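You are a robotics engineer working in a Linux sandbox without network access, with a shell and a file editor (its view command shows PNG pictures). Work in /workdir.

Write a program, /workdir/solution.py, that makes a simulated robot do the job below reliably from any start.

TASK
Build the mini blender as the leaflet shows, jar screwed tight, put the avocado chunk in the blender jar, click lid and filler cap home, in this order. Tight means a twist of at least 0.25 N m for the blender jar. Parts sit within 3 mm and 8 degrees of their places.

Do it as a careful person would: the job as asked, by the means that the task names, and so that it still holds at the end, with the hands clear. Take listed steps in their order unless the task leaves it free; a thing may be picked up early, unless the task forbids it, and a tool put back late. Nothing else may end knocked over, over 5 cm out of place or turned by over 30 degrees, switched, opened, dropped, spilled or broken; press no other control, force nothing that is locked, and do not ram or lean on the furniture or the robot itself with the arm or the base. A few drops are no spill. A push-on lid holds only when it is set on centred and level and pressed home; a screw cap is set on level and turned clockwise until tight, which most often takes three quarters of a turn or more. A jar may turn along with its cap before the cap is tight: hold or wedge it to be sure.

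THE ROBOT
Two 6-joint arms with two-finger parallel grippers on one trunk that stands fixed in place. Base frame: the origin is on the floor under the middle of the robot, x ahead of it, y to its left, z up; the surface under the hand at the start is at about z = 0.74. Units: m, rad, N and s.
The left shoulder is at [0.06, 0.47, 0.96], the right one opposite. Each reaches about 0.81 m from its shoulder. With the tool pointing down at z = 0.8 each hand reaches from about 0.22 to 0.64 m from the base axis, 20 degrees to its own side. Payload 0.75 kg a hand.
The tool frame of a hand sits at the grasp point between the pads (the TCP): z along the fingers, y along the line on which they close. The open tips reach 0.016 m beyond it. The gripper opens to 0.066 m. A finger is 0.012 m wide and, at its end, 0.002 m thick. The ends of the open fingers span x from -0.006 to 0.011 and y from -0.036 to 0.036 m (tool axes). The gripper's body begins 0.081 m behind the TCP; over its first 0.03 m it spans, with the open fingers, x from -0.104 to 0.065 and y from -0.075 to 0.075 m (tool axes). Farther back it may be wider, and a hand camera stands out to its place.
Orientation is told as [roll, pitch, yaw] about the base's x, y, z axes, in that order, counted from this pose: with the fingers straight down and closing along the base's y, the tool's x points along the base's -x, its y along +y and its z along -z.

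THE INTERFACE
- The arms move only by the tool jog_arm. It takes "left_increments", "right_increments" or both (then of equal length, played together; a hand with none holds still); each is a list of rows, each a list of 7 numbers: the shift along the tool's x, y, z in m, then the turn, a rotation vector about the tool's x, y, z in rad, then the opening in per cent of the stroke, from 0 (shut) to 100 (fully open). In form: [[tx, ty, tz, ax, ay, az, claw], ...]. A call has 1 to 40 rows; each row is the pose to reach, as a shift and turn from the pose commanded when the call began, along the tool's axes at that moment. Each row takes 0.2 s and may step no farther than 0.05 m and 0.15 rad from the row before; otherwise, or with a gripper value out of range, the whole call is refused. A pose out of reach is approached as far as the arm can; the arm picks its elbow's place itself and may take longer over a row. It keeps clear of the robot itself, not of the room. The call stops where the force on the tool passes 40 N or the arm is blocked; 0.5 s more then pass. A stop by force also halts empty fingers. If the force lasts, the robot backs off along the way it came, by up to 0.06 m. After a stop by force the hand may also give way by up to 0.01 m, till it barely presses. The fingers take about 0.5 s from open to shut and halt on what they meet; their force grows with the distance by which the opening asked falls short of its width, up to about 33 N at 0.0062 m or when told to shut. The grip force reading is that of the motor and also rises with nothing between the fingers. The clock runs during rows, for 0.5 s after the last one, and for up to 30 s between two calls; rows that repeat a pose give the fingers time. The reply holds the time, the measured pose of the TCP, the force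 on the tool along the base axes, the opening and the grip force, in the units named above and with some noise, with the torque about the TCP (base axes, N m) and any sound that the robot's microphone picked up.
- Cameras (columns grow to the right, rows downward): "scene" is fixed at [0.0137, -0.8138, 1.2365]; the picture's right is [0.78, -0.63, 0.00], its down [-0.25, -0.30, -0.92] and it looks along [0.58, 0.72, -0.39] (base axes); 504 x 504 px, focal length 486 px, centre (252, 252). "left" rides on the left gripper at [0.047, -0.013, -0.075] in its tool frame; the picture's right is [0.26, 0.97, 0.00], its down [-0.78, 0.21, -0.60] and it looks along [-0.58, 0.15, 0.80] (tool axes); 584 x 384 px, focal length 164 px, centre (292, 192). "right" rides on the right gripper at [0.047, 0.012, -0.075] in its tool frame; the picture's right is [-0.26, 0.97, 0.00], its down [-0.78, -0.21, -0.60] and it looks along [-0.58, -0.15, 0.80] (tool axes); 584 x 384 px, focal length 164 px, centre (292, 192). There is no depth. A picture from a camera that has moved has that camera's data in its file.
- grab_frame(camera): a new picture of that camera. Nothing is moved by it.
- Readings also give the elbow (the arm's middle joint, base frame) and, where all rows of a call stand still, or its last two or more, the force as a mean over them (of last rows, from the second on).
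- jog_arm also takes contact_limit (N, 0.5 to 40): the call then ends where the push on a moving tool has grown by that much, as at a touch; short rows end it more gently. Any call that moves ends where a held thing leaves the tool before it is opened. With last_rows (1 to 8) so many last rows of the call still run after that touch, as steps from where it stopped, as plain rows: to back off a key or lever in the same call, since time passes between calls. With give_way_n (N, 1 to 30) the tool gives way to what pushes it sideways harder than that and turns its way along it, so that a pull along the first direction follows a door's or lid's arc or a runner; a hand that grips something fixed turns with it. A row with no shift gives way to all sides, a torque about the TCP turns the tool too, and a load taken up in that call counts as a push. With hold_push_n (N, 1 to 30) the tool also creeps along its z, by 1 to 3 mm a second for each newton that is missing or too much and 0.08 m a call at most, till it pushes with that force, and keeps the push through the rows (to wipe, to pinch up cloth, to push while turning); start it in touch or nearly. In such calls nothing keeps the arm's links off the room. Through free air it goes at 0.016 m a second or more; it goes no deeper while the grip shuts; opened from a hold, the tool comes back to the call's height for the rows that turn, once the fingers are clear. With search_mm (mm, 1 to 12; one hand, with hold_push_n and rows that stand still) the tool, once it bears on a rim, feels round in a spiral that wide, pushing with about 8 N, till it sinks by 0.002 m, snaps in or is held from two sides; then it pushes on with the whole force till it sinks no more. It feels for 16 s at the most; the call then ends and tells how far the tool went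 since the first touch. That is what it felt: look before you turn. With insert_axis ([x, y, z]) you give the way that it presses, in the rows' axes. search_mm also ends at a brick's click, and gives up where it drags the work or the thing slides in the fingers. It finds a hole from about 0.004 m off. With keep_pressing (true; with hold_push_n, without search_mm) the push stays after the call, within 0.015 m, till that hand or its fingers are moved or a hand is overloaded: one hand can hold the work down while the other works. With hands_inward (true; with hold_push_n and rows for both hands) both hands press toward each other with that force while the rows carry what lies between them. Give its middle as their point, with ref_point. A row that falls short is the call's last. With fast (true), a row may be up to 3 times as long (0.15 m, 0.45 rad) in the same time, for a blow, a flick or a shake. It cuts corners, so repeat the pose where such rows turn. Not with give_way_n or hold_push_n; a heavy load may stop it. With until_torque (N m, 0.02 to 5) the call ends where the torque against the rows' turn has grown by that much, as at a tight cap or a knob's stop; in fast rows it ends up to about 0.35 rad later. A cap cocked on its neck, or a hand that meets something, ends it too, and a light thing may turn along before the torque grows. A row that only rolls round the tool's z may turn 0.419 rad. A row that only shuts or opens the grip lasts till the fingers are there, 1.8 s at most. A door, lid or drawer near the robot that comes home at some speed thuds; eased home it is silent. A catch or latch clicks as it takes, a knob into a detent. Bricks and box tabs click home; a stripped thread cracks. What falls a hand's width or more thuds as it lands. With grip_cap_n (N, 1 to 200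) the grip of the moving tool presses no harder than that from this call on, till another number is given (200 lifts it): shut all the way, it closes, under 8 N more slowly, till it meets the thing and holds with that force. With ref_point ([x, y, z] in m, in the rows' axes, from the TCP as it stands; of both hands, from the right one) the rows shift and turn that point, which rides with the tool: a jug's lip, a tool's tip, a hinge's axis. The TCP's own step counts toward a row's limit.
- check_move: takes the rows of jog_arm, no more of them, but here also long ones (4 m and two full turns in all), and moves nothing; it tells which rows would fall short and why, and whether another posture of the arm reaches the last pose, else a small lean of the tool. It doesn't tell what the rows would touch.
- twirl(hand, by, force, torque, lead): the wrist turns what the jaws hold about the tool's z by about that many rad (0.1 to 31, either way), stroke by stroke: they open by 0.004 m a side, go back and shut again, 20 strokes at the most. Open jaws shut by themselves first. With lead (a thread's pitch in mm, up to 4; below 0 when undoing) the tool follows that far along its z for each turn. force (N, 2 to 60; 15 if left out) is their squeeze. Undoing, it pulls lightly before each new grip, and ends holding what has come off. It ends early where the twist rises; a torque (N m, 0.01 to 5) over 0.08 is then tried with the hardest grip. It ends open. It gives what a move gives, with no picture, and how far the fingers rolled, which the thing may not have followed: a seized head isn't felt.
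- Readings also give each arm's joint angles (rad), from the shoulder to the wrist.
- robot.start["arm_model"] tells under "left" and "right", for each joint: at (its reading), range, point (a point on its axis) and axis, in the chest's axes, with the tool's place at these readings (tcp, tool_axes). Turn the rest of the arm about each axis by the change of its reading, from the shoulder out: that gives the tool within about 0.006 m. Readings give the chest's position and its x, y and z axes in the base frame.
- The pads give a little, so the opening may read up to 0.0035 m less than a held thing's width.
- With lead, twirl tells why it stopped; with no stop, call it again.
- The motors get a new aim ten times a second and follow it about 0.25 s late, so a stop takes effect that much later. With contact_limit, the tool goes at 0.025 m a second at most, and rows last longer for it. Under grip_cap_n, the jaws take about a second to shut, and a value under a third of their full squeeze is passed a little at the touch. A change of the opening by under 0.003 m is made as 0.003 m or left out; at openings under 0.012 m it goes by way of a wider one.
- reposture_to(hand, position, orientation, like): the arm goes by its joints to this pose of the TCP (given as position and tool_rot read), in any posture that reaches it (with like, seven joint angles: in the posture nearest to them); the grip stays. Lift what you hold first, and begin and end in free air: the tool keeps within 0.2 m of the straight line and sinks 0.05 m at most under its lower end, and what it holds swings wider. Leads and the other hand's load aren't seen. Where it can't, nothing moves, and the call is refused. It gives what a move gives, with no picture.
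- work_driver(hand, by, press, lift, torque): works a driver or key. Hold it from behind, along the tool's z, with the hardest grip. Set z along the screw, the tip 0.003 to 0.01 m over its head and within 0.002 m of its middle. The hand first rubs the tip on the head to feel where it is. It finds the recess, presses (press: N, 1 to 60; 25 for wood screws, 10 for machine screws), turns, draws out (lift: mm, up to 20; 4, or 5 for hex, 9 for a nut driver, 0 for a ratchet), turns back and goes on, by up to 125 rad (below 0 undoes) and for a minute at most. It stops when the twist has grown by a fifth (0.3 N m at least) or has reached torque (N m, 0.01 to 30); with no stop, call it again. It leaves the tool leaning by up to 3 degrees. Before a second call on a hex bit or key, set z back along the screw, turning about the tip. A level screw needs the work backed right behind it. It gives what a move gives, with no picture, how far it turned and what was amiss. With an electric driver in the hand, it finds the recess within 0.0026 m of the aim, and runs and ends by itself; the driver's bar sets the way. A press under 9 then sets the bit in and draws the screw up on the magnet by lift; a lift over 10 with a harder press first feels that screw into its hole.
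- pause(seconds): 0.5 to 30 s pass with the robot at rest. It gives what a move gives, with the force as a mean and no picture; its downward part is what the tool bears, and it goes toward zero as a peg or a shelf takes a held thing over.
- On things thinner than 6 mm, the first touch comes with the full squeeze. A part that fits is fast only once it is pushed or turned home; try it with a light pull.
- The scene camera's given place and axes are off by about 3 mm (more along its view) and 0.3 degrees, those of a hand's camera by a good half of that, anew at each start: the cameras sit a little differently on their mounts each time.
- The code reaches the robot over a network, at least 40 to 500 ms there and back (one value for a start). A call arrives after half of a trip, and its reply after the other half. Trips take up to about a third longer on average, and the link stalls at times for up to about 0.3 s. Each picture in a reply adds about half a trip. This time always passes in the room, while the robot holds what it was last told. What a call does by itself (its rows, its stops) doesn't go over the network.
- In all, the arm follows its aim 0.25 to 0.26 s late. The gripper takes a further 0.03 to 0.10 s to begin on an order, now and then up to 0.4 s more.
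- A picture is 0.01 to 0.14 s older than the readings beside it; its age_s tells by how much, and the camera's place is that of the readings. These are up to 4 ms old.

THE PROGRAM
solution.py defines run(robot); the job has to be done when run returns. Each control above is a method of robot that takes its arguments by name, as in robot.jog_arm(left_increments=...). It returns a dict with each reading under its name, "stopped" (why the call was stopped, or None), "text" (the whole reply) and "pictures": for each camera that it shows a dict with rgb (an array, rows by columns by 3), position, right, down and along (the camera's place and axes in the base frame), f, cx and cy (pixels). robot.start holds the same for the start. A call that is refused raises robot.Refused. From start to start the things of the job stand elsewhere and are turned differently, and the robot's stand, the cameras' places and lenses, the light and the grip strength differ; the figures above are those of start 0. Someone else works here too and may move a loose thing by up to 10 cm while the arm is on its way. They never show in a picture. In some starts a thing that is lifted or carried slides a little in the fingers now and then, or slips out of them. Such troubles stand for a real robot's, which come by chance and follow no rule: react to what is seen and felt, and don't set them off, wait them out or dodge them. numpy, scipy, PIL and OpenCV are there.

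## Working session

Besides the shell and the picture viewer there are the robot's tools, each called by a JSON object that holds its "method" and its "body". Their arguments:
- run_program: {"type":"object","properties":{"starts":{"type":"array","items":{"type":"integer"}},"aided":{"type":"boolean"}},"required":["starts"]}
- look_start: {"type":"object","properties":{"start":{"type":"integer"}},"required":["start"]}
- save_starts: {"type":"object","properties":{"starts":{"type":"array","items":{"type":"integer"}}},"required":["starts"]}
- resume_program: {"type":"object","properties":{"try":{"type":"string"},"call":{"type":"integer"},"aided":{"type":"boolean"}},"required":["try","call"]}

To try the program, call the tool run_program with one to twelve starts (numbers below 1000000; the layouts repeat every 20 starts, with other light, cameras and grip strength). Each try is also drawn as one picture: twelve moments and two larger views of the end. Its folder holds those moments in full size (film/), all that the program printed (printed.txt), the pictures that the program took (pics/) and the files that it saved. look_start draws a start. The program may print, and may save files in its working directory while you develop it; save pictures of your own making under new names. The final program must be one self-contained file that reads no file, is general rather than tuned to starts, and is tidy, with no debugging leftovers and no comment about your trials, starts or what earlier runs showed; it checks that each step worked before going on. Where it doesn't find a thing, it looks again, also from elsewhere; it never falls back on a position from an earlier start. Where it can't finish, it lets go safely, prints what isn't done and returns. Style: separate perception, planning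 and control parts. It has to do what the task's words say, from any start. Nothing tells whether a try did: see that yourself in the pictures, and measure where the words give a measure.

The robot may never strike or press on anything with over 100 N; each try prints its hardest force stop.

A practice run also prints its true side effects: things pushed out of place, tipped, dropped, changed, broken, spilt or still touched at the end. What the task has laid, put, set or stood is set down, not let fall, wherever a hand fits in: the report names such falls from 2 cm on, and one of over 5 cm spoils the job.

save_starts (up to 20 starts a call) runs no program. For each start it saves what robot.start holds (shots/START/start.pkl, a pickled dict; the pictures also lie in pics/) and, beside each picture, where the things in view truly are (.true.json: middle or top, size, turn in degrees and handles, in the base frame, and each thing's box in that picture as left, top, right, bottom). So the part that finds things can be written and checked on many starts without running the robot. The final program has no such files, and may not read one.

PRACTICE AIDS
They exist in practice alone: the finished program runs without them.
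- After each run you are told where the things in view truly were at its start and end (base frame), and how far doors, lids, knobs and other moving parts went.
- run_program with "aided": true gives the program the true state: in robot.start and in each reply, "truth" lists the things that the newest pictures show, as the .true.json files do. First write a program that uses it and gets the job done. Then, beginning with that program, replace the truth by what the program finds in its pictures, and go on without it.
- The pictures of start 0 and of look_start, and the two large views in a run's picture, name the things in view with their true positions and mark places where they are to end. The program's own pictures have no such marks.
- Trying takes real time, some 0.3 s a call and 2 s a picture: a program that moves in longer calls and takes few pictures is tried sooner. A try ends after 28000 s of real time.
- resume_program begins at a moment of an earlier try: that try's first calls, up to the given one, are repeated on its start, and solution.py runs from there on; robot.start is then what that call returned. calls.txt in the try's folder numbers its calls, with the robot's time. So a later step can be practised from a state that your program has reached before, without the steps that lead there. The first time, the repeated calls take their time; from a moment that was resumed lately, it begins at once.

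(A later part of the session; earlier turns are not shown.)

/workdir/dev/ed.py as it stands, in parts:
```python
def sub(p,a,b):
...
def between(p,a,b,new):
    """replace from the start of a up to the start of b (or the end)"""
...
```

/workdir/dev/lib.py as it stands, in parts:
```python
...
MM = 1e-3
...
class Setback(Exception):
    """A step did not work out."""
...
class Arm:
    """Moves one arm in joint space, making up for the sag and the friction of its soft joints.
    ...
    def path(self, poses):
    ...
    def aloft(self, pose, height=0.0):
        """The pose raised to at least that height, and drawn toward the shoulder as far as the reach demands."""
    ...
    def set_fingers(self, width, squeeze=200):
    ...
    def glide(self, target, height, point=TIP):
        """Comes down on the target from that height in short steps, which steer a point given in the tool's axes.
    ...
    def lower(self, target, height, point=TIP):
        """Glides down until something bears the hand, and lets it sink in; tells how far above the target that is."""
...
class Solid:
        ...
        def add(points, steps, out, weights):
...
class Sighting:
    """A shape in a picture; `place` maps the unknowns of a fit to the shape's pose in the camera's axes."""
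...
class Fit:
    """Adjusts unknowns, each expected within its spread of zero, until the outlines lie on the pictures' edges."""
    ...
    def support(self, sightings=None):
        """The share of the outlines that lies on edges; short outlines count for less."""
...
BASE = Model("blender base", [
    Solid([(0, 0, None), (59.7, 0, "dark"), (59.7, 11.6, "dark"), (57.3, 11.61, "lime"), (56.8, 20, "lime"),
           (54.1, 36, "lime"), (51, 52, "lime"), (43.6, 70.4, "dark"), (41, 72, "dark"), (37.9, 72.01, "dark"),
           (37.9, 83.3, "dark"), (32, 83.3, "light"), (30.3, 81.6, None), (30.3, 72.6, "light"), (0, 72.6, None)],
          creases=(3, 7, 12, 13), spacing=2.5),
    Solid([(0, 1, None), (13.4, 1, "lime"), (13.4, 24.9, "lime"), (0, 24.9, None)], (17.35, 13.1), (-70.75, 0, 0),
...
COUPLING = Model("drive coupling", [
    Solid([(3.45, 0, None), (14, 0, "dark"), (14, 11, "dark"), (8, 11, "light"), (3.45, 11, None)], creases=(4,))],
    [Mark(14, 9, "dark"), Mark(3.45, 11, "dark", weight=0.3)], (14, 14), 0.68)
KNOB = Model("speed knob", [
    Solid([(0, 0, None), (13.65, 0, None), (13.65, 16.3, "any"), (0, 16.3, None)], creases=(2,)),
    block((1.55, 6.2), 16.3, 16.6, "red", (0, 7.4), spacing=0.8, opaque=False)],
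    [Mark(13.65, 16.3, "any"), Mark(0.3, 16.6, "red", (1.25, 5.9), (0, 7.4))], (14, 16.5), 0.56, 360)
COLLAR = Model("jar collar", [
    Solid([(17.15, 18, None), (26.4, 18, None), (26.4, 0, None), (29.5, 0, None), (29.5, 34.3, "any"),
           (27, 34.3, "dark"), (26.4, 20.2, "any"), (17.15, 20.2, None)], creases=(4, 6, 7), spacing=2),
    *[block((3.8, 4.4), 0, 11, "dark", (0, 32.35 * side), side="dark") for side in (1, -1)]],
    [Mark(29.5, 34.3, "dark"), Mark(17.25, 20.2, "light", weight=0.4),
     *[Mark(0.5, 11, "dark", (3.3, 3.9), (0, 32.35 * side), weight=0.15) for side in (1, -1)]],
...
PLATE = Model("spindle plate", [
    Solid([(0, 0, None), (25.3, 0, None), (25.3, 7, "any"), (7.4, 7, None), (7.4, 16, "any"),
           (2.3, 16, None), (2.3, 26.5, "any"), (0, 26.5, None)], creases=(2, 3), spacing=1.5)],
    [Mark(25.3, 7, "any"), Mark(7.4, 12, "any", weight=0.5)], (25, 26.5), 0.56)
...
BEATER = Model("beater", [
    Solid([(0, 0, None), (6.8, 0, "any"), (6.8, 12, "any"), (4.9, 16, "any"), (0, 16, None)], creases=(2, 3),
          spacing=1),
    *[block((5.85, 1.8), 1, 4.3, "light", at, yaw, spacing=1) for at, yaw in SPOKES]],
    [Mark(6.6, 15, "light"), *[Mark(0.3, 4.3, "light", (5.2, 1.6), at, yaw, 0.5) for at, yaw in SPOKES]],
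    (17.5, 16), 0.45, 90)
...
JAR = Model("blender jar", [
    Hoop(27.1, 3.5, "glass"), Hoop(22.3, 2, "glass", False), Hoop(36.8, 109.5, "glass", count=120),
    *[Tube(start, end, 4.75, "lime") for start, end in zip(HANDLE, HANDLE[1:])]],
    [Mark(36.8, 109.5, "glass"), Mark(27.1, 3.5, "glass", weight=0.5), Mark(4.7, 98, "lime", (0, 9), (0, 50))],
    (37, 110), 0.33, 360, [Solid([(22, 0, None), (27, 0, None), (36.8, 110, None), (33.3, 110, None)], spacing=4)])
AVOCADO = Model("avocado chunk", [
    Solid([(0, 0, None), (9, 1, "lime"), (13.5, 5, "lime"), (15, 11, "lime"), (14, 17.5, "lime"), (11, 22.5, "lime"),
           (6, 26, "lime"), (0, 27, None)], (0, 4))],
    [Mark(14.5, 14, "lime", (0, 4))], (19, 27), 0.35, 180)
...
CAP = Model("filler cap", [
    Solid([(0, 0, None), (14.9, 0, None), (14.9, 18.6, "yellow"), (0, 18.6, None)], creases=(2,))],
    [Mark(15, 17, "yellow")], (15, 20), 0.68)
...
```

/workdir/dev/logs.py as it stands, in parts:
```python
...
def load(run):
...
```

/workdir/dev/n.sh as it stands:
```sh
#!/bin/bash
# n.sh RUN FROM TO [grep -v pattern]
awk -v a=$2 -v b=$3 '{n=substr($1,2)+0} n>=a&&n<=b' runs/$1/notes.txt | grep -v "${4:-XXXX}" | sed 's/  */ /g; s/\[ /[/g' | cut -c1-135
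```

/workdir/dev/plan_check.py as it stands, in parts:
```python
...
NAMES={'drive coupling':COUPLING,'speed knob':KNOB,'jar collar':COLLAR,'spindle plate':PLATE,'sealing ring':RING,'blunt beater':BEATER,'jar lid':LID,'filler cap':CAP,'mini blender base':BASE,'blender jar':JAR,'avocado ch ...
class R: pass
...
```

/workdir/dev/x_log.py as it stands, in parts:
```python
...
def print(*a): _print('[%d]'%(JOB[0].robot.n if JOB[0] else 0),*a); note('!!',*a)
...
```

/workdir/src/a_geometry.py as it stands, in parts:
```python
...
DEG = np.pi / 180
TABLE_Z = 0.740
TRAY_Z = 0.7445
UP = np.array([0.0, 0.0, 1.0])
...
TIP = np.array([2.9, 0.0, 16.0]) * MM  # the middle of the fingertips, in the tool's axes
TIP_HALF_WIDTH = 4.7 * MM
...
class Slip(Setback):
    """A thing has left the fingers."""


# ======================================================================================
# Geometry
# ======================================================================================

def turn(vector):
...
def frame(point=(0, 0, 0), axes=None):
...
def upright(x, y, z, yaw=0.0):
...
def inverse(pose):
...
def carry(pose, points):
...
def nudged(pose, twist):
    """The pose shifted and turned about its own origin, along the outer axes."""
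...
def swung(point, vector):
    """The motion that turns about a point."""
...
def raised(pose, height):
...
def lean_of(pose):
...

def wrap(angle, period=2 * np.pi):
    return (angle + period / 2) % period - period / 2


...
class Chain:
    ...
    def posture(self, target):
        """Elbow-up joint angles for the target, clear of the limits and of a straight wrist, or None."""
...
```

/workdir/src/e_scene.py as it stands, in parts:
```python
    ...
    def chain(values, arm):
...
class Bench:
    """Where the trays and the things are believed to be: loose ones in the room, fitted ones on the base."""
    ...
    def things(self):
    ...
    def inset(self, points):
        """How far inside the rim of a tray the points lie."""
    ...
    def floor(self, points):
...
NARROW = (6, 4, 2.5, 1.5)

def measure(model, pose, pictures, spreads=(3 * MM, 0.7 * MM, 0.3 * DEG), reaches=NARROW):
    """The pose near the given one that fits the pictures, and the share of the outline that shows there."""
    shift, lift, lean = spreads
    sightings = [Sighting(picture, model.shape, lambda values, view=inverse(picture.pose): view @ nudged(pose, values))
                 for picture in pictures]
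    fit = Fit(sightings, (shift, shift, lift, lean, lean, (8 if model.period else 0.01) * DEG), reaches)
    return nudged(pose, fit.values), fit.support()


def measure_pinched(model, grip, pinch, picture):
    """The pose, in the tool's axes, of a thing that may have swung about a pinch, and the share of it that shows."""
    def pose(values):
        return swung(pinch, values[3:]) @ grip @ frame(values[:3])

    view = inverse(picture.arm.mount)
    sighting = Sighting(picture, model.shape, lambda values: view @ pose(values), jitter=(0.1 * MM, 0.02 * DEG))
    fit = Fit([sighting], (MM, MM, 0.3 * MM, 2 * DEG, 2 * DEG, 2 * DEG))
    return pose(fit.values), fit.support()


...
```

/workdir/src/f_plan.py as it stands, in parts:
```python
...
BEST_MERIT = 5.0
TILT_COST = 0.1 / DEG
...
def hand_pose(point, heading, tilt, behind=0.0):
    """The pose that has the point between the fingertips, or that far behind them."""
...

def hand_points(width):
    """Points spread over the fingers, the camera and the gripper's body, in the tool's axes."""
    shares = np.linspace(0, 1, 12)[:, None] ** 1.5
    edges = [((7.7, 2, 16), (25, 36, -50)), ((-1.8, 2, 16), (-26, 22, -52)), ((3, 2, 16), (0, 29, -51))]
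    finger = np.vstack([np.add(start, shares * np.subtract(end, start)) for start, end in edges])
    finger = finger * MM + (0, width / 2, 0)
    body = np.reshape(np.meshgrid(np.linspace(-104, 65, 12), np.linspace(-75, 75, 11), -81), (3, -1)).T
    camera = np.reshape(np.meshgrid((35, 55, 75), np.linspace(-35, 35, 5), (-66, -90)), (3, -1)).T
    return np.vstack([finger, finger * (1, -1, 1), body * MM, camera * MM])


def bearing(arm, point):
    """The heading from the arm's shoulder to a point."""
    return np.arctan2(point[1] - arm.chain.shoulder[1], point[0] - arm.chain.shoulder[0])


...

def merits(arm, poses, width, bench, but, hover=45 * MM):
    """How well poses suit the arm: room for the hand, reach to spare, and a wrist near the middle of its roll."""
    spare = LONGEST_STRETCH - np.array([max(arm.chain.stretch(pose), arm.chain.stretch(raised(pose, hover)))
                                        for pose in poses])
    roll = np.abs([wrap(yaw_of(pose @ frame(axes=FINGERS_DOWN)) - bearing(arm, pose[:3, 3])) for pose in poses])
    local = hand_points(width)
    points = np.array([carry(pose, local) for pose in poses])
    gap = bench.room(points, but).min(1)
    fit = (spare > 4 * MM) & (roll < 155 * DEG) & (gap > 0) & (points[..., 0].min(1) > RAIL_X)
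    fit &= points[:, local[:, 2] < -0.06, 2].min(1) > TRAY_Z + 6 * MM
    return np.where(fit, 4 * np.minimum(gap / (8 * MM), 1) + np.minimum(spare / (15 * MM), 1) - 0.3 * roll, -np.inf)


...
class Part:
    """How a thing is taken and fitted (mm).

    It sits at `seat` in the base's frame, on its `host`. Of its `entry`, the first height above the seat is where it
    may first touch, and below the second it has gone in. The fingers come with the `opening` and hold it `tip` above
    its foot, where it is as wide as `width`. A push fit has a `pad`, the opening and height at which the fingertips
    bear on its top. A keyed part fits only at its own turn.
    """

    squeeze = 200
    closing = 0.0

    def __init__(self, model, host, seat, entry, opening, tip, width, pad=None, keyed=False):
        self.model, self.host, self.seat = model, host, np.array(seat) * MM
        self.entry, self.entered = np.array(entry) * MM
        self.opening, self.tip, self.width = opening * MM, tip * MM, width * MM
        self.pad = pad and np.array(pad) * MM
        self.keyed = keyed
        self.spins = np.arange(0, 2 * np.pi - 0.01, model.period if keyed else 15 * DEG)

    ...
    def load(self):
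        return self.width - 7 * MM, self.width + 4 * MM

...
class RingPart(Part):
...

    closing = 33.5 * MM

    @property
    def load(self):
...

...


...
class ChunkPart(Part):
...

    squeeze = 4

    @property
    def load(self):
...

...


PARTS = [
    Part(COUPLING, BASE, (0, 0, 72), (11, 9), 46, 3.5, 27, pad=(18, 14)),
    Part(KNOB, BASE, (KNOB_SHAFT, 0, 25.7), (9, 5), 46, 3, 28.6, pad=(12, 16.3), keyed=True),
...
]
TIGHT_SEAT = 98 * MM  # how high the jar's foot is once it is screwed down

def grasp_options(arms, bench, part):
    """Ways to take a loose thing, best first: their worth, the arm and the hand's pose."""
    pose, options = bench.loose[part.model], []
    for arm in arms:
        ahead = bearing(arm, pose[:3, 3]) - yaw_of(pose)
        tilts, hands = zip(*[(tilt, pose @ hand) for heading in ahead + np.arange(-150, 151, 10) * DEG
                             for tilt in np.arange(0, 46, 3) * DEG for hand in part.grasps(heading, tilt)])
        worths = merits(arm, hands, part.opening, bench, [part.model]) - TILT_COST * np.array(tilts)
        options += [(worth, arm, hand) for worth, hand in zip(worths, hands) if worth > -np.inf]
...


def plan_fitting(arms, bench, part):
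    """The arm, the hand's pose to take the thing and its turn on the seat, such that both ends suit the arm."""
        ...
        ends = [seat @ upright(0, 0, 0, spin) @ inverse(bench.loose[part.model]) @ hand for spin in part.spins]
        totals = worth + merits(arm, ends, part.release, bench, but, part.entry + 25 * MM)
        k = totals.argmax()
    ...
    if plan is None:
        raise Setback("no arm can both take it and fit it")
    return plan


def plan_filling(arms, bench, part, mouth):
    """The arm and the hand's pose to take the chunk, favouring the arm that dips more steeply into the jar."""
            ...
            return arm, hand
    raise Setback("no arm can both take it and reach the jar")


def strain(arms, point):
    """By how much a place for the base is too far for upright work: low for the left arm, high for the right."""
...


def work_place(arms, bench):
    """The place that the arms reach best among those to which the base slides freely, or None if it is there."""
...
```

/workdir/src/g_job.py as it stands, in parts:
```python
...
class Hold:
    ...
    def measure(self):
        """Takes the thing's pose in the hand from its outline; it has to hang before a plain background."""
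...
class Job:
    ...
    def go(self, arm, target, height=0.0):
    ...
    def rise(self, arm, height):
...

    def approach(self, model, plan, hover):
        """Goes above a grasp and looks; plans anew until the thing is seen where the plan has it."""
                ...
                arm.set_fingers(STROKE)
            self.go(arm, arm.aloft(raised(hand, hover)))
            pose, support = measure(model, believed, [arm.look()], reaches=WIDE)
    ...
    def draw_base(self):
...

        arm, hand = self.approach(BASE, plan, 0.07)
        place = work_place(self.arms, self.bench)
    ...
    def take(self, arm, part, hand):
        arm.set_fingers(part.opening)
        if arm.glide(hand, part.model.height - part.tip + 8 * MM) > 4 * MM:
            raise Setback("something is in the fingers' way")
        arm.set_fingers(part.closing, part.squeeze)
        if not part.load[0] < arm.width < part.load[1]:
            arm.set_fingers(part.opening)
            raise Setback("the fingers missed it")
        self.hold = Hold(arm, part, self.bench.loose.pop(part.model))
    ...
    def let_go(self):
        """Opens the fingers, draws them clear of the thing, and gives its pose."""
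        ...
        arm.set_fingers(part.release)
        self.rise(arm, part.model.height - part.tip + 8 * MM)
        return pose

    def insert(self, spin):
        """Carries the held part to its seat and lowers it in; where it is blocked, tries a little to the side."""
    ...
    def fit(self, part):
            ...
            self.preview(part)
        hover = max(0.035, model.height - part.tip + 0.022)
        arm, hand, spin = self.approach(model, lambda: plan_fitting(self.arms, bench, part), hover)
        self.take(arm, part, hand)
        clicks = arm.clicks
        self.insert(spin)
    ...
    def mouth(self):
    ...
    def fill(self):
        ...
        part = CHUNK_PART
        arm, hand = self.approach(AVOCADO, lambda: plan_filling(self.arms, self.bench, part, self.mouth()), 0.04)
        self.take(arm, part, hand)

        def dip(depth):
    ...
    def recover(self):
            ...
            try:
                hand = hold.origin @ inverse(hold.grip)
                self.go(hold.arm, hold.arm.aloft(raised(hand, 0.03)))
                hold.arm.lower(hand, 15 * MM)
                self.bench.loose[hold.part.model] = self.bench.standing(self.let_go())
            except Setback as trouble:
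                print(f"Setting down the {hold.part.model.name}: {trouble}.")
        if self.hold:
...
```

View /workdir/runs/033_start28/film.png

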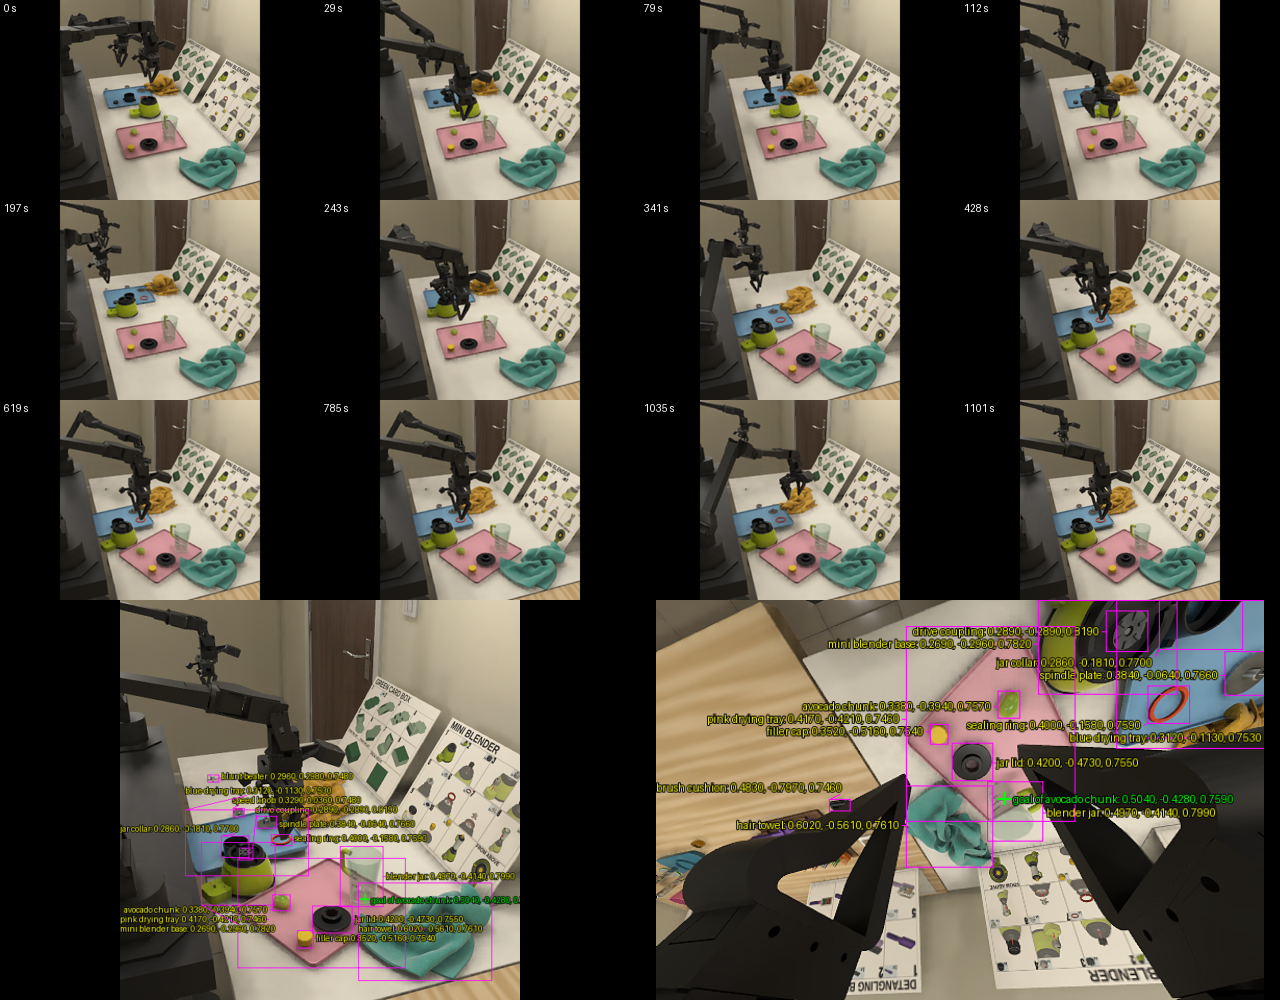

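```bash
cd /workdir && dev/n.sh 033_start28 112 121 | grep plan; python3 dev/logs.py 033_start28 23,24 && cd dev && cat > w1.py <<'EOF'
from logs import *
import collections
W=collections.defaultdict(list)
for d in sorted(glob.glob('/workdir/runs/0[2-9][0-9]_*/log.pkl')):
    if int(d.split('/')[-2][:3])<28: continue
    L=pickle.load(open(d,'rb')); seen=set()
    for i,e in enumerate(L['pics'][:-1]):
        n=L['pics'][i+1]
        if not e['hold'] and n['hold']: W[n['hold'][0]].append(round(1000*e['arm']['reply'][e['side']+'_gripper_width'],1))
for k,v in W.items(): print(k,sorted(v))
EOF
python3 w1.py; cd ..; for s in 21 23 25 31 33; do echo "--- $s"; dev/n.sh 033_start$s 0 9999 "stack\|press \|glide\|plan\|=====\|heard\|entered True\|place\|haul\|cand\|see #\|avocado\|cpu\|cal 0.[0-7]" | cut -c1-110; done
```

```text
[118] plan left tilt 0 roll 30 room 6 [0.]
drive coupling [21.0, 21.0, 21.0, 21.1, 21.1, 21.4, 21.5, 21.5, 21.6, 21.6, 21.7, 22.0, 22.1, 22.1, 22.1, 22.7]
speed knob [28.6, 28.6, 28.6, 28.6, 28.7, 28.7, 28.8, 28.8, 28.9, 28.9, 28.9, 28.9, 29.0, 29.0, 29.0, 29.0]
jar collar [57.1, 57.2, 57.2, 57.3, 57.4, 57.4, 57.4, 57.5, 57.8, 57.8, 58.0, 58.0, 58.1, 58.2]
spindle plate [13.2, 13.3, 13.3, 13.4, 13.4, 13.4, 13.4, 13.4, 13.4, 13.5, 13.5, 13.6, 13.6, 13.7]
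sealing ring [28.3, 28.6, 28.6, 29.1, 29.4, 29.7, 29.7, 29.8, 30.2, 30.2, 30.7, 30.8, 30.8, 30.8]
beater [12.4, 12.5, 12.6, 12.6, 12.6, 12.7, 12.7, 12.7, 12.8, 12.8, 12.8, 12.9, 12.9]
blender jar [1.5, 1.6, 1.9, 1.9, 1.9, 2.1, 2.1, 2.4, 2.7, 2.7, 2.7, 2.8, 2.8, 2.9, 3.0, 3.1]
avocado chunk [27.3, 27.6, 27.6, 27.8, 28.4, 28.6, 28.6, 28.8, 28.8, 28.9, 28.9, 29.0]
jar lid [37.6, 38.1, 38.2, 38.5, 38.6, 38.6, 38.6, 38.7, 38.8, 38.8, 38.9]
filler cap [28.2, 28.3, 28.3, 28.3, 28.3, 28.4, 28.4, 28.4, 28.4, 28.6, 28.6]
--- 21
[39] cal 0.93
[39] cal 0.93
[366] pinched #51 0.69 [0.4 -1.1 0.4 0.7 -0.3 -2. ] err [-3.8 0.8 1.8] 0 tilt 1/1
[471] twists 36 [0.03, 0.05, 0.04, 0.14, 0.2, 0.2, 0.32, 0.53] max early 0.06
[513] green 0.97
[627] !! The job is done.
--- 23
[39] cal 0.92
[39] cal 0.92
[365] pinched #51 0.58 [-1.3 0.6 0.3 0.3 -0.4 1.6] err [6. 4.5 -0.3] 2 tilt 1/0
[379] slide #53 [0. -2.] w2.9 err [1.7 1.5 0.1] 2 tilt 0/0
[465] twists 37 [0.02, 0.04, 0.18, 0.27, 0.34, 0.21, 0.36, 0.58] max early 0.04
[513] green 0.62
[635] !! The job is done.
--- 25
[39] cal 0.93
[39] cal 0.94
[362] pinched #51 0.60 [-1.1 -2. 0.8 1.2 -0.4 0.8] err [-0.4 2.2 1.5] 1 tilt 1/2
[375] entered False [0.3 1.1 4.5] err [-0.2 4. 1.6] -1 tilt 0/1
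[476] twists 37 [0.04, 0.03, 0.24, 0.19, 0.17, 0.29, 0.47, 0.65] max early 0.06
[518] green 0.60
[638] !! The job is done.
--- 31
[39] cal 0.84
[39] cal 0.91
[285] slide #41 [0.5 -2. ] w30.9 err [2.1 -0.2 1.1] tilt 2/0
[294] MOVED blunt beater [0.383, 0.244, 0.752] -> [0.407, 0.171, 0.753] yaw -79.0 -73.0 tilt 0
[295] FIND beater
[335] slide #52 [0. -5.] w12.6 err [1.8 -1.3 1.7] -1 tilt 5/4
[380] pinched #57 0.72 [-0.6 -2.8 0.7 1.8 -0.1 0.5] err [2.8 1.1 0.1] 1 tilt 2/2
[482] twists 37 [0.02, 0.09, 0.19, 0.31, 0.39, 0.12, 0.38, 0.59] max early 0.09
[525] green 0.97
[636] !! The job is done.
--- 33
[39] cal 0.89
[39] cal 0.95
[363] pinched #51 0.78 [0.2 -2.7 0.8 1.8 0. 0.1] err [-3.9 -1.7 0.5] 0 tilt 1/2
[381] slide #53 [3. -1.] w2.7 err [-0.9 2.9 1.8] -0 tilt 1/0
[472] twists 36 [0.02, 0.05, 0.03, 0.27, 0.33, 0.42, 0.47, 0.51] max early 0.05
[512] green 0.89
[628] !! The job is done.
```

View /tmp/a.png

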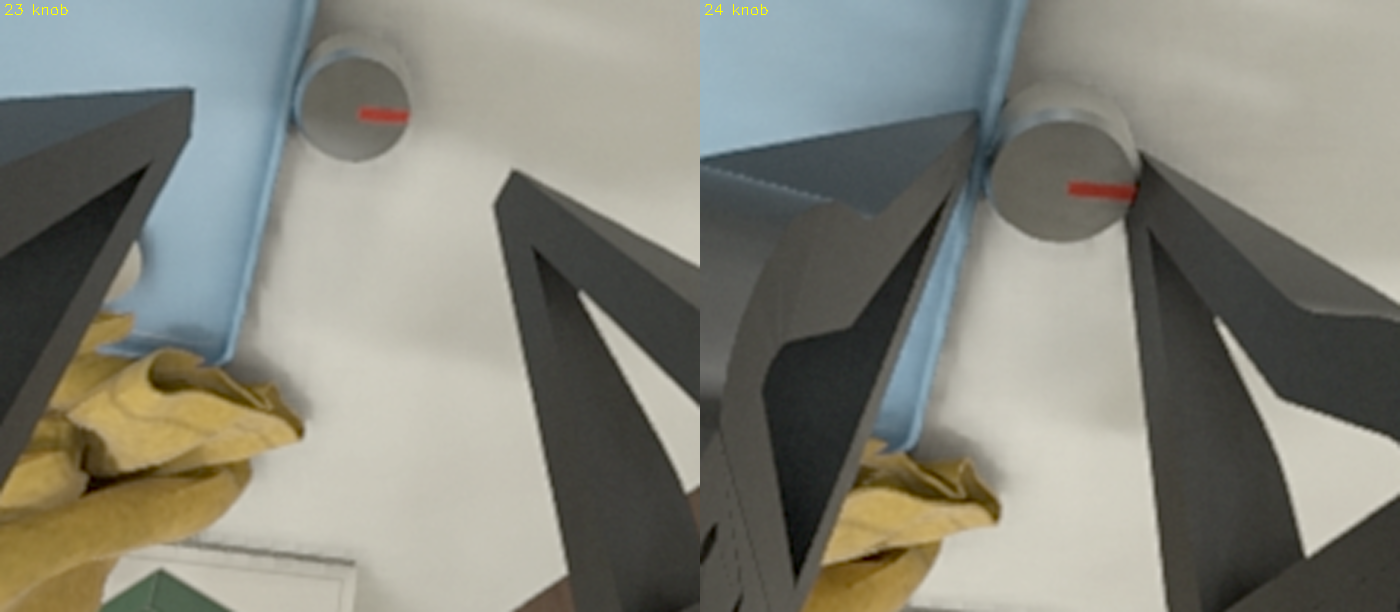

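```bash
cd /workdir && python3 dev/c.py 033_start28 129 138 | cut -c1-200; cat dev/plan_check.py
```

```text
129 jog_ l 2 c46.0 t293.2 [427.5 276.3 760. ] w45.6 g0 [-4.  2.  6.] 
130 jog_ l 2 c46.0 t294.4 [428.6 275.6 759.8] w45.6 g0 [-4.  3. 10.] 
131 jog_ l 3 c0.0 t300.6 [430.5 273.8 759.9] w31.8 g33 [-4.  2.  8.] 
133 jog_ l 6 c0.0 t303.1 [429.3 275.2 786.4] w31.6 g33 [ 1. -0. -5.] 
134 jog_ l 4 c0.0 t304.7 [427.9 277.2 807.2] w31.6 g33 [ 0. -0. -4.] 
135 jog_ l 12 c0.0 t308.0 [399.5  96.9 806.2] w31.6 g33 [-1. 11. -1.] 
136 jog_ l 5 c0.0 t309.9 [399.6  99.  852.7] w31.6 g33 [ 0. -1. -5.] 
137 jog_ l 11 c0.0 t312.9 [333.3 -10.5 851.4] w32.6 g33 [ 3. 19. -1.] 
138 jog_ l 7 c0.0 t315.1 [332.5  -9.6 814.9] w33.2 g33 [ 6. 12.  1.] 
import sys; sys.path.insert(0,'/workdir/dev')
from lib import *; import pickle,json,glob,time
np.set_printoptions(precision=0,suppress=True)
NAMES={'drive coupling':COUPLING,'speed knob':KNOB,'jar collar':COLLAR,'spindle plate':PLATE,'sealing ring':RING,'blunt beater':BEATER,'jar lid':LID,'filler cap':CAP,'mini blender base':BASE,'blender jar':JAR,'avocado chunk':AVOCADO}
class R: pass
for s in map(int,sys.argv[1:]):
    r=R(); r.start=pickle.load(open(f'/workdir/shots/{s}/start.pkl','rb')); arms=[Arm(r,h) for h in('left','right')]; d={}
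    for f in glob.glob(f'/workdir/shots/{s}/pics/*.true.json'):
        T=json.load(open(f)); T=T if isinstance(T,list) else T.get('things',T); d.update({t['name']:t for t in T if 'centre' in t})
    b=Bench([upright(*d[n]['centre'][:2],TABLE_Z,(d[n]['yaw']+90)*DEG) for n in('blue drying tray','pink drying tray')])
    for n,m in NAMES.items():
        if n in d: t=d[n]; b.loose[m]=upright(*t['centre'][:2],b.floor(np.array(t['centre'])),(t['yaw']+90)*DEG)@frame((0.021*(m is BASE),-0.016*(m is JAR),0))
    t0=time.time(); P=work_place(arms,b); a,t=plan_drag(arms,b,P); out=['%d %s>%s %s%d'%(s,1000*b.loose[BASE][:2,3],1000*P[:2,3],a.side[0],t/DEG)]; b.loose[BASE]=P; out.append(str(work_place(arms,b) is None)[0])
    for part in PARTS+[JAR_PART,CHUNK_PART]+TOP_PARTS:
        m=part.model; mouth=carry(P,0.208*UP)
        try:
            pl=plan_filling(arms,b,part,mouth) if m is AVOCADO else plan_fitting(arms,b,part)
            out.append('%s:%s%.0f/%.0f'%(m.name.split()[-1][:3],pl[0].side[0],(np.pi-lean_of(pl[1]))/DEG,min(99,1000*b.room(carry(pl[1],hand_points(part.opening)),[m]).min())))
        except Exception as e: out.append(m.name+' FAIL '+repr(e))
        b.loose.pop(m,None)
        if m is not AVOCADO: b.fitted[m]=frame(part.seat)
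    print(*out,'w',[round(mouth_tilt(a,mouth+0.005*UP)/DEG) for a in arms],'%.0fs'%(time.time()-t0))
```

```bash
cd /workdir && cat > /tmp/e4.py <<'EOF'
import sys; sys.path.insert(0,'/workdir/dev')
from ed import *
F='src/f_plan.py'
between(F,'def hand_points(','def bearing','''def hand_points(width, closed=None):
    """Points spread over the fingers, on their way to a closed width, the camera and the body, in the tool's axes."""
    shares = np.linspace(0, 1, 12)[:, None] ** 1.5
    edges = [((7.7, 2, 16), (25, 36, -50)), ((-1.8, 2, 16), (-26, 22, -52)), ((3, 2, 16), (0, 29, -51))]
    finger = np.vstack([np.add(start, shares * np.subtract(end, start)) for start, end in edges]) * MM
    swept = [finger[finger[:, 2] > 0] + (0, passed / 2, 0) for passed in np.linspace(closed or width, width, 4)[:-1]]
    finger = np.vstack([finger + (0, width / 2, 0), *swept])
    body = np.reshape(np.meshgrid(np.linspace(-104, 65, 12), np.linspace(-75, 75, 11), -81), (3, -1)).T
    camera = np.reshape(np.meshgrid((35, 55, 75), np.linspace(-35, 35, 5), (-66, -90)), (3, -1)).T
    return np.vstack([finger, finger * (1, -1, 1), body * MM, camera * MM])


''')
sub(F,'def merits(arm, poses, width, bench, but, hover=45 * MM):','def merits(arm, poses, widths, bench, but, hover=45 * MM):')
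sub(F,'local = hand_points(width)','local = hand_points(*widths)')
sub(F,'worths = merits(arm, hands, part.opening, bench, [part.model]) - TILT_COST * np.array(tilts)','worths = merits(arm, hands, (part.opening, part.width), bench, [part.model]) - TILT_COST * np.array(tilts)')
sub(F,'merits(arm, ends, part.release, bench,','merits(arm, ends, (part.release, part.width), bench,')
sub(F,'return self.width - 7 * MM, self.width + 4 * MM','return self.width - 8 * MM, self.width + 5 * MM')
sub(F,'''    squeeze = 200
    closing = 0.0
''','''    squeeze = 200
    closing = 0.0
    slack = 1.8 * MM  # by how much the opening may exceed the width when nothing else is caught
''')
sub(F,'''    closing = 33.5 * MM
''','''    closing = 33.5 * MM
    slack = 3 * MM
''')
sub(F,'''    squeeze = 4
''','''    squeeze = 4
    slack = 10 * MM
''')
G='src/g_job.py'
sub(G,'''        if not part.load[0] < arm.width < part.load[1]:
            arm.set_fingers(part.opening)
            raise Setback("the fingers missed it")''','''        if not part.load[0] < arm.width < part.width + part.slack:
            arm.set_fingers(part.opening)
            raise Setback("the fingers did not take it cleanly")''')
sub('dev/plan_check.py','hand_points(part.opening)','hand_points(part.opening,part.width)')
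sub('dev/x_log.py','hand_points(part.opening)','hand_points(part.opening,part.width)')
EOF
python3 /tmp/e4.py && python3 dev/build.py dev/x_log.py && (python3 dev/plan_check.py 0 1 2 3 4 5 6 7 8 9 > /tmp/p1.txt & python3 dev/plan_check.py 10 11 12 13 14 15 16 17 18 19 > /tmp/p2.txt; wait; cat /tmp/p1.txt /tmp/p2.txt)
```

```text
0 [516. -28.]>[370. -13.] r14 T cou:l3/11 kno:l0/10 col:l3/12 pla:l3/11 rin:l3/11 bea:l3/12 jar:r5/12 chu:r0/10 lid:r6/12 cap:r9/12 w [8, 2] 4s
1 [466.  22.]>[368.  -8.] l14 T cou:l0/11 kno:l0/7 col:l0/12 pla:l3/11 rin:l3/11 bea:l3/11 jar:r5/12 chu:r0/11 lid:r9/12 cap:r9/10 w [6, 3] 4s
2 [466. -78.]>[368. -38.] r14 T cou:l6/11 kno:l0/11 col:l9/12 pla:l9/11 rin:l9/11 bea:l9/11 jar:r5/12 chu:r0/11 lid:r0/12 cap:r3/12 w [12, 0] 5s
3 [516. 122.]>[370.  82.] l14 T cou:l0/11 kno:l0/12 col:l0/12 pla:l0/11 rin:l0/11 bea:l0/11 jar:r21/12 chu:l6/11 lid:r27/12 cap:r30/12 w [0, 21] 5s
4 [466. -28.]>[368. -13.] r14 T cou:l3/11 kno:l0/11 col:l3/12 pla:l3/11 rin:l3/11 bea:l3/11 jar:r5/12 chu:r0/11 lid:r6/12 cap:r9/12 w [7, 2] 3s
5 [466.  72.]>[368.  57.] l14 T cou:l0/11 kno:l0/11 col:l0/12 pla:l0/11 rin:l0/11 bea:l0/9 jar:r16/12 chu:l9/5 lid:r21/12 cap:r24/12 w [0, 16] 4s
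6 [466. 122.]>[368. 112.] l14 T cou:l0/11 kno:l0/11 col:l0/12 pla:l0/11 rin:l0/11 bea:l0/12 jar:r30/12 chu:l0/10 lid:l24/12 cap:l18/8 w [0, 27] 5s
7 [466. -78.]>[368. -38.] r14 T cou:l6/11 kno:l0/8 col:l9/12 pla:l9/11 rin:l9/11 bea:l9/11 jar:r5/12 chu:r0/11 lid:r0/12 cap:r3/12 w [12, 0] 4s
8 [466. -78.]>[368. -38.] r14 T cou:l6/11 speed knob FAIL Setback('no arm can both take it and fit it') col:l9/12 pla:l9/11 rin:l9/11 bea:l9/12 jar:r5/12 chu:r0/11 lid:r0/12 cap:r3/12 w [12, 0] 4s
9 [466.  22.]>[368.  -3.] l14 T cou:l0/11 kno:l0/7 col:l0/12 pla:l0/11 rin:l0/11 bea:l0/8 jar:r5/12 chu:r0/11 lid:r9/12 cap:r9/12 w [5, 4] 2s
10 [466. 122.]>[368.  87.] l14 T cou:l0/11 kno:l15/9 col:l0/12 pla:l0/11 rin:l0/11 bea:l0/11 jar:r24/12 chu:l3/11 lid:r30/12 cap:r30/12 w [0, 22] 6s
11 [516. -28.]>[370. -13.] r14 T cou:l3/11 kno:l0/12 col:l3/12 pla:l3/11 rin:l3/11 bea:l3/11 jar:r5/12 chu:r0/11 lid:r6/12 cap:r9/12 w [8, 2] 3s
12 [466. -78.]>[368. -38.] r14 T cou:l6/11 kno:l18/8 col:l9/12 pla:l9/11 rin:l9/11 bea:l9/12 jar:r5/12 chu:r0/11 lid:r3/12 cap:r3/12 w [12, 0] 3s
13 [516.  72.]>[370.  27.] l14 T cou:l0/11 kno:l6/10 col:l0/12 pla:l0/11 rin:l0/11 bea:l0/12 jar:r5/12 chu:r0/11 lid:r15/12 cap:r18/12 w [0, 10] 3s
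14 [516.  72.]>[370.  57.] l14 T cou:l0/11 kno:l0/11 col:l0/12 pla:l0/11 rin:l0/11 bea:l0/10 jar:r16/12 chu:r0/11 lid:r21/12 cap:r24/12 w [0, 16] 4s
15 [516. -28.]>[370. -13.] r14 T cou:l3/11 kno:l0/9 col:l3/12 pla:l3/11 rin:l3/11 bea:l3/9 jar:r5/12 chu:r0/11 lid:r6/12 cap:r9/12 w [8, 2] 3s
16 [516.  72.]>[370.  52.] l14 T cou:l0/11 kno:l0/11 col:l0/12 pla:l0/11 rin:l0/11 bea:l0/9 jar:r13/12 chu:r0/11 lid:r21/12 cap:r24/12 w [0, 15] 4s
17 [516. -78.]>[370. -38.] r14 T cou:l9/11 kno:l0/12 col:l9/12 pla:l9/11 rin:l9/11 bea:l9/11 jar:r5/12 chu:r0/11 lid:r3/12 cap:r3/12 w [13, 0] 4s
18 [566.  72.]>[420.  62.] l14 T cou:l0/11 kno:l0/9 col:l0/12 pla:l0/11 rin:l0/11 bea:l0/9 jar:r24/12 chu:r0/8 lid:r30/12 cap:r33/12 w [0, 23] 5s
19 [516.  22.]>[370. -13.] l14 T cou:l3/11 kno:l0/12 col:l3/12 pla:l3/11 rin:l3/11 bea:l3/12 jar:r5/12 chu:r0/11 lid:r6/12 cap:r9/11 w [8, 2] 3s
```

```bash
cd /workdir && cat > /tmp/e5.py <<'EOF'
import sys; sys.path.insert(0,'/workdir/dev')
from ed import *
A='src/a_geometry.py'
sub(A,'''    """A thing has left the fingers."""
''','''    """A thing has left the fingers."""


class Awkward(Setback):
    """A thing cannot be taken to its place from how it lies."""
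''')
sub(A,'''def wrap(angle''','''def has_fallen(pose):
    return lean_of(pose) > 45 * DEG


def wrap(angle''')
F='src/f_plan.py'
sub(F,'''def merits(arm''','''def headroom(model, pose, hand):
    """How far a thing at that pose reaches above the fingertips of a hand."""
    return carry(pose, model.corners)[:, 2].max() - carry(hand, TIP)[2] + TIP_HALF_WIDTH * abs(hand[2, 0])


def merits(arm''')
sub(F,'''PARTS = [
    Part(COUPLING''','''class FallenPart(Part):
    """A round thing that has fallen over, pinched across its axis at its `waist` (mm above its foot)."""

    slack = 4 * MM

    def __init__(self, model, waist, opening, width):
        super().__init__(model, None, (0, 0, 0), (0, 0), opening, waist - 4, width)
        self.waist = waist * MM * UP

    def rightings(self, pose, tilt, angle):
        """Poses of the tilted hand to take it, each with the thing's pose once turned toward upright by the angle."""
        point, axis = carry(pose, self.waist), pose[:3, 2]
        headings = [np.arctan2(axis[1], axis[0])]
        if lean_of(pose) > 160 * DEG:
            headings = np.arctan2(pose[1, 1], pose[0, 1]) + np.arange(45, 360, 90) * DEG
        return [(hand_pose(point, heading + flip, side * tilt, 4 * MM),
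                 swung(point, angle * np.array([np.sin(heading), -np.cos(heading), 0])) @ pose)
                for heading in headings for flip, side in ((0, -1), (np.pi, 1))]


PARTS = [
    Part(COUPLING''')
sub(F,'''TIGHT_SEAT =''','''FALLEN_PARTS = {part.model: part for part in (
    FallenPart(COUPLING, 7, 46, 27), FallenPart(KNOB, 8, 46, 28.6), FallenPart(COLLAR, 21, 66, 58.1),
    FallenPart(PLATE, 3.5, 64, 50), FallenPart(BEATER, 10.5, 28, 12.7), FallenPart(CAP, 12, 48, 28.3))}
TIGHT_SEAT =''')
sub(F,'''    pose, options = bench.loose[part.model], []
''','''    pose, options = bench.loose[part.model], []
    if has_fallen(pose):
        raise Awkward("it has fallen over")
''')
sub(F,'raise Setback("no arm can both take it and fit it")','raise Awkward("no arm can both take it and fit it")')
sub(F,'raise Setback("no arm can both take it and reach the jar")','raise Awkward("no arm can both take it and reach the jar")')
sub(F,'''def strain(arms, point):''','''def free_spots(bench, model):
    """The points on each tray that have the most room round them."""
    def room(spot):
        return min([bench.inset(spot)] + [np.linalg.norm(pose[:2, 3] - spot[:2]) - other.radius
                                          for other, pose in bench.things().items() if other is not model])

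    grid = [(x, y, TRAY_Z - TABLE_Z) for x in np.arange(-0.09, 0.05, 0.02) for y in np.arange(-0.075, 0.08, 0.025)]
    spots = [spot for tray in bench.trays for spot in sorted(carry(tray, grid), key=room)[-4:]]
    return [spot for spot in spots if room(spot) > model.radius + 15 * MM]


def setting_options(arms, bench, part):
    """Ways to take a thing, best first: their worth, the arm, the hand's pose and how the thing is turned by them."""
    pose = bench.loose[part.model]
    if not has_fallen(pose):
        return [(*option, pose) for option in grasp_options(arms, bench, part)]
    angle, options = min(85 * DEG, lean_of(pose) - 15 * DEG), []
    for tilt, turned_by in [(0.0, 0.0)] + [(angle / 2 + more * DEG, angle) for more in (-8, -4, 0, 4, 8)]:
        for hand, turned in part.rightings(pose, tilt, turned_by):
            for arm in arms:
                worth = merits(arm, [hand], (part.opening, part.width), bench, [part.model])[0]
                options.append((worth + BEST_MERIT * (turned_by > 0), arm, hand, turned))
    return sorted((option for option in options if option[0] > -np.inf), key=lambda option: -option[0])


def plan_setting(arms, bench, part):
    """The arm and the hand's pose to take a thing, and a pose with room round it to set it down at."""
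    model, spots = part.model, free_spots(bench, part.model)
    best, plan = -np.inf, None
    for worth, arm, hand, turned in setting_options(arms, bench, part) if spots else []:
        if worth + BEST_MERIT <= best:
            break
        corners = carry(turned, model.corners)
        footed = frame(-np.r_[corners[:, :2].mean(0), corners[:, 2].min()]) @ turned
        places = [upright(*spot, yaw) @ footed for spot in spots for yaw in np.arange(0, 360, 20) * DEG]
        ends = [place @ inverse(bench.loose[model]) @ hand for place in places]
        totals = worth + merits(arm, ends, (part.release, part.width), bench, [model])
        for k in np.argsort(-totals)[:12]:
            if totals[k] > best and all(arm.chain.posture(raised(pose, lift)) is not None
                                        for pose in (hand, ends[k]) for lift in (0, 0.06)):
                best, plan = totals[k], (arm, hand, places[k])
    if plan is None:
        raise Setback("no arm can take it")
    return plan


def strain(arms, point):''')
E='src/e_scene.py'
between(E,'def measure(model','def measure_pinched','''def measure(model, pose, pictures, reaches=NARROW):
    """The pose near the given one that fits the pictures, and the share of the outline that shows there."""
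    shape, lift, lean, yaw = model.shape, 0.7 * MM, 0.3 * DEG, (8 if model.period else 0.01) * DEG
    if has_fallen(pose):
        shape, lift, lean, yaw = model.fallen_shape, MM, 2 * DEG, 10 * DEG
    sightings = [Sighting(picture, shape, lambda values, view=inverse(picture.pose): view @ nudged(pose, values))
                 for picture in pictures]
    fit = Fit(sightings, (3 * MM, 3 * MM, lift, lean, lean, yaw), reaches)
    return nudged(pose, fit.values), fit.support()


''')
G='src/g_job.py'
sub(G,'def approach(self, model, plan, hover):','def approach(self, model, plan, hover=22 * MM):')
sub(G,'self.go(arm, arm.aloft(raised(hand, hover)))','self.go(arm, arm.aloft(raised(hand, max(35 * MM, hover + headroom(model, believed, hand)))))')
sub(G,'self.approach(BASE, plan, 0.07)','self.approach(BASE, plan, -5 * MM)')
sub(G,'if arm.glide(hand, part.model.height - part.tip + 8 * MM) > 4 * MM:','if arm.glide(hand, headroom(part.model, self.bench.loose[part.model], hand) + 8 * MM) > 4 * MM:')
sub(G,'''        self.rise(arm, part.model.height - part.tip + 8 * MM)
        return pose
''','''        self.rise(arm, headroom(part.model, pose, arm.pose) + 8 * MM)
        return pose

    def set_down(self, pose):
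        hold = self.hold
        hand = pose @ inverse(hold.grip)
        self.go(hold.arm, hold.arm.aloft(raised(hand, 0.03)))
        hold.arm.lower(hand, 15 * MM)
        self.bench.loose[hold.part.model] = self.let_go()

    def rearrange(self, part):
        """Sets a thing down where there is room round it; a fallen one is turned toward upright on the way."""
        def plan():
            handled = FALLEN_PARTS[part.model] if has_fallen(self.bench.loose[part.model]) else part
            return *plan_setting(self.arms, self.bench, handled), handled

        arm, hand, place, handled = self.approach(part.model, plan)
        self.take(arm, handled, hand)
        self.set_down(place)
        self.bench.lost.add(part.model)

    def fetch(self, part, plan):
        """Takes a thing as planned, rearranging it first where need be; gives the rest of the plan."""
        for _ in range(6):
            try:
                arm, hand, *rest = self.approach(part.model, plan)
            except Awkward:
                self.rearrange(part)
            else:
                self.take(arm, part, hand)
                return arm, *rest
        raise Setback("it does not come to lie so that it can be taken")
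''')
sub(G,'''        hover = max(0.035, model.height - part.tip + 0.022)
        arm, hand, spin = self.approach(model, lambda: plan_fitting(self.arms, bench, part), hover)
        self.take(arm, part, hand)
''','''        arm, spin = self.fetch(part, lambda: plan_fitting(self.arms, bench, part))
''')
sub(G,'''        arm, hand = self.approach(AVOCADO, lambda: plan_filling(self.arms, self.bench, part, self.mouth()), 0.04)
        self.take(arm, part, hand)
''','''        arm, = self.fetch(part, lambda: plan_filling(self.arms, self.bench, part, self.mouth()))
''')
between(G,'                hand = hold.origin @ inverse(hold.grip)\n','            except Setback as trouble:\n                print(f"Setting','''                self.set_down(hold.origin)
''')
EOF
python3 /tmp/e5.py && python3 dev/build.py && cat > dev/pc2.py <<'EOF'
exec(open('/workdir/dev/plan_check.py').read().split("for s in map")[0])
s=8
r=R(); r.start=pickle.load(open(f'/workdir/shots/{s}/start.pkl','rb')); arms=[Arm(r,h) for h in('left','right')]; d={}
print(arms[0].chain.limits.T*57.3)
for f in glob.glob(f'/workdir/shots/{s}/pics/*.true.json'):
    T=json.load(open(f)); T=T if isinstance(T,list) else T.get('things',T); d.update({t['name']:t for t in T if 'centre' in t})
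b=Bench([upright(*d[n]['centre'][:2],TABLE_Z,(d[n]['yaw']+90)*DEG) for n in('blue drying tray','pink drying tray')])
for n,m in NAMES.items():
    if n in d: t=d[n]; b.loose[m]=upright(*t['centre'][:2],b.floor(np.array(t['centre'])),(t['yaw']+90)*DEG)@frame((0.021*(m is BASE),-0.016*(m is JAR),0))
b.loose[BASE]=work_place(arms,b); b.loose.pop(COUPLING)
def show(pl,m):
    a,h,P=pl; e=P@inverse(b.loose[m])@h
    return '%s t%.0f>%.0f L%.0f'%(a.side[0],180-lean_of(h)/DEG,180-lean_of(e)/DEG,lean_of(P)/DEG)
t0=time.time(); pl=plan_setting(arms,b,PARTS[1]); print(show(pl,KNOB),1000*pl[2][:3,3],time.time()-t0)
for m,L in ((KNOB,90),(KNOB,180),(COLLAR,90),(COLLAR,180),(PLATE,139),(BEATER,117)):
    keep=b.loose[m]
    for xy in ((0.33,0.12),(0.45,-0.0),(0.27,0.03)):
        out=[]; t0=time.time()
        for yaw in range(0,360,45):
            rest=frame(axes=turn((0,L*DEG,0))@turn((0,0,45*DEG))); rest=raised(rest,-carry(rest,m.corners)[:,2].min())
            b.loose[m]=upright(*xy,b.floor(np.array(xy)),yaw*DEG)@rest
            try: out.append(show(plan_setting(arms,b,FALLEN_PARTS[m]),m))
            except Setback: out.append('FAIL')
        print(m.name[-6:],L,xy,' | '.join(out),'%.0fs'%(time.time()-t0))
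    b.loose[m]=keep
EOF
python3 dev/pc2.py
```

```text
[[-175. -104.    2. -175. -105. -175.]
 [ 175.   70.  178.  175.  126.  175.]]
l t0>0 L0 [335. 172. 744.] 0.2902557849884033
d knob 90 (0.33, 0.12) l t34>42 L15 | l t38>38 L15 | l t38>38 L15 | l t0>0 L90 | l t38>38 L15 | r t34>42 L15 | l t0>0 L90 | l t0>0 L90 2s
d knob 90 (0.45, -0.0) FAIL | FAIL | l t34>42 L15 | FAIL | FAIL | FAIL | FAIL | FAIL 1s
d knob 90 (0.27, 0.03) FAIL | l t30>46 L15 | FAIL | FAIL | l t0>0 L90 | l t0>0 L90 | l t0>0 L90 | FAIL 1s
d knob 180 (0.33, 0.12) l t46>38 L95 | r t42>42 L95 | l t46>38 L95 | r t42>42 L95 | l t46>38 L95 | r t42>42 L95 | l t46>38 L95 | r t42>43 L95 4s
d knob 180 (0.45, -0.0) l t34>50 L95 | FAIL | l t34>50 L95 | FAIL | l t34>50 L95 | FAIL | l t34>50 L95 | FAIL 2s
d knob 180 (0.27, 0.03) FAIL | l t42>42 L95 | FAIL | l t42>42 L95 | FAIL | l t42>42 L95 | FAIL | l t42>42 L95 2s
collar 90 (0.33, 0.12) l t30>46 L15 | l t34>42 L15 | l t46>30 L15 | l t0>0 L90 | l t34>42 L15 | r t30>46 L15 | l t0>0 L90 | l t0>0 L90 3s
collar 90 (0.45, -0.0) FAIL | FAIL | l t46>30 L15 | FAIL | FAIL | FAIL | FAIL | FAIL 1s
collar 90 (0.27, 0.03) l t0>0 L90 | l t34>42 L15 | l t46>30 L15 | FAIL | l t0>0 L90 | FAIL | l t0>0 L90 | l t0>0 L90 1s
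collar 180 (0.33, 0.12) l t50>34 L95 | r t34>51 L95 | l t50>34 L95 | r t34>51 L95 | l t50>34 L95 | r t34>51 L95 | l t50>34 L95 | r t34>51 L95 5s
collar 180 (0.45, -0.0) FAIL | FAIL | FAIL | FAIL | FAIL | FAIL | FAIL | FAIL 2s
collar 180 (0.27, 0.03) FAIL | l t34>50 L95 | FAIL | l t34>50 L95 | FAIL | l t34>50 L95 | FAIL | l t34>50 L95 2s
 plate 139 (0.33, 0.12) l t34>51 L54 | l t50>35 L54 | l t46>38 L54 | l t0>0 L139 | l t50>35 L54 | r t42>42 L54 | l t0>0 L139 | l t0>0 L139 3s
 plate 139 (0.45, -0.0) FAIL | FAIL | l t42>42 L54 | FAIL | FAIL | FAIL | FAIL | FAIL 1s
 plate 139 (0.27, 0.03) l t0>0 L139 | l t38>47 L54 | l t38>47 L54 | l t0>0 L139 | l t0>0 L139 | l t0>0 L139 | l t0>0 L139 | l t0>0 L139 1s
beater 117 (0.33, 0.12) l t0>0 L117 | l t34>51 L32 | l t46>38 L32 | l t0>0 L117 | l t46>38 L32 | r t42>43 L32 | l t0>0 L117 | l t0>0 L117 2s
beater 117 (0.45, -0.0) FAIL | FAIL | l t34>50 L32 | FAIL | FAIL | FAIL | FAIL | FAIL 0s
beater 117 (0.27, 0.03) FAIL | FAIL | FAIL | FAIL | l t0>0 L117 | l t0>0 L117 | l t0>0 L117 | FAIL 1s
```

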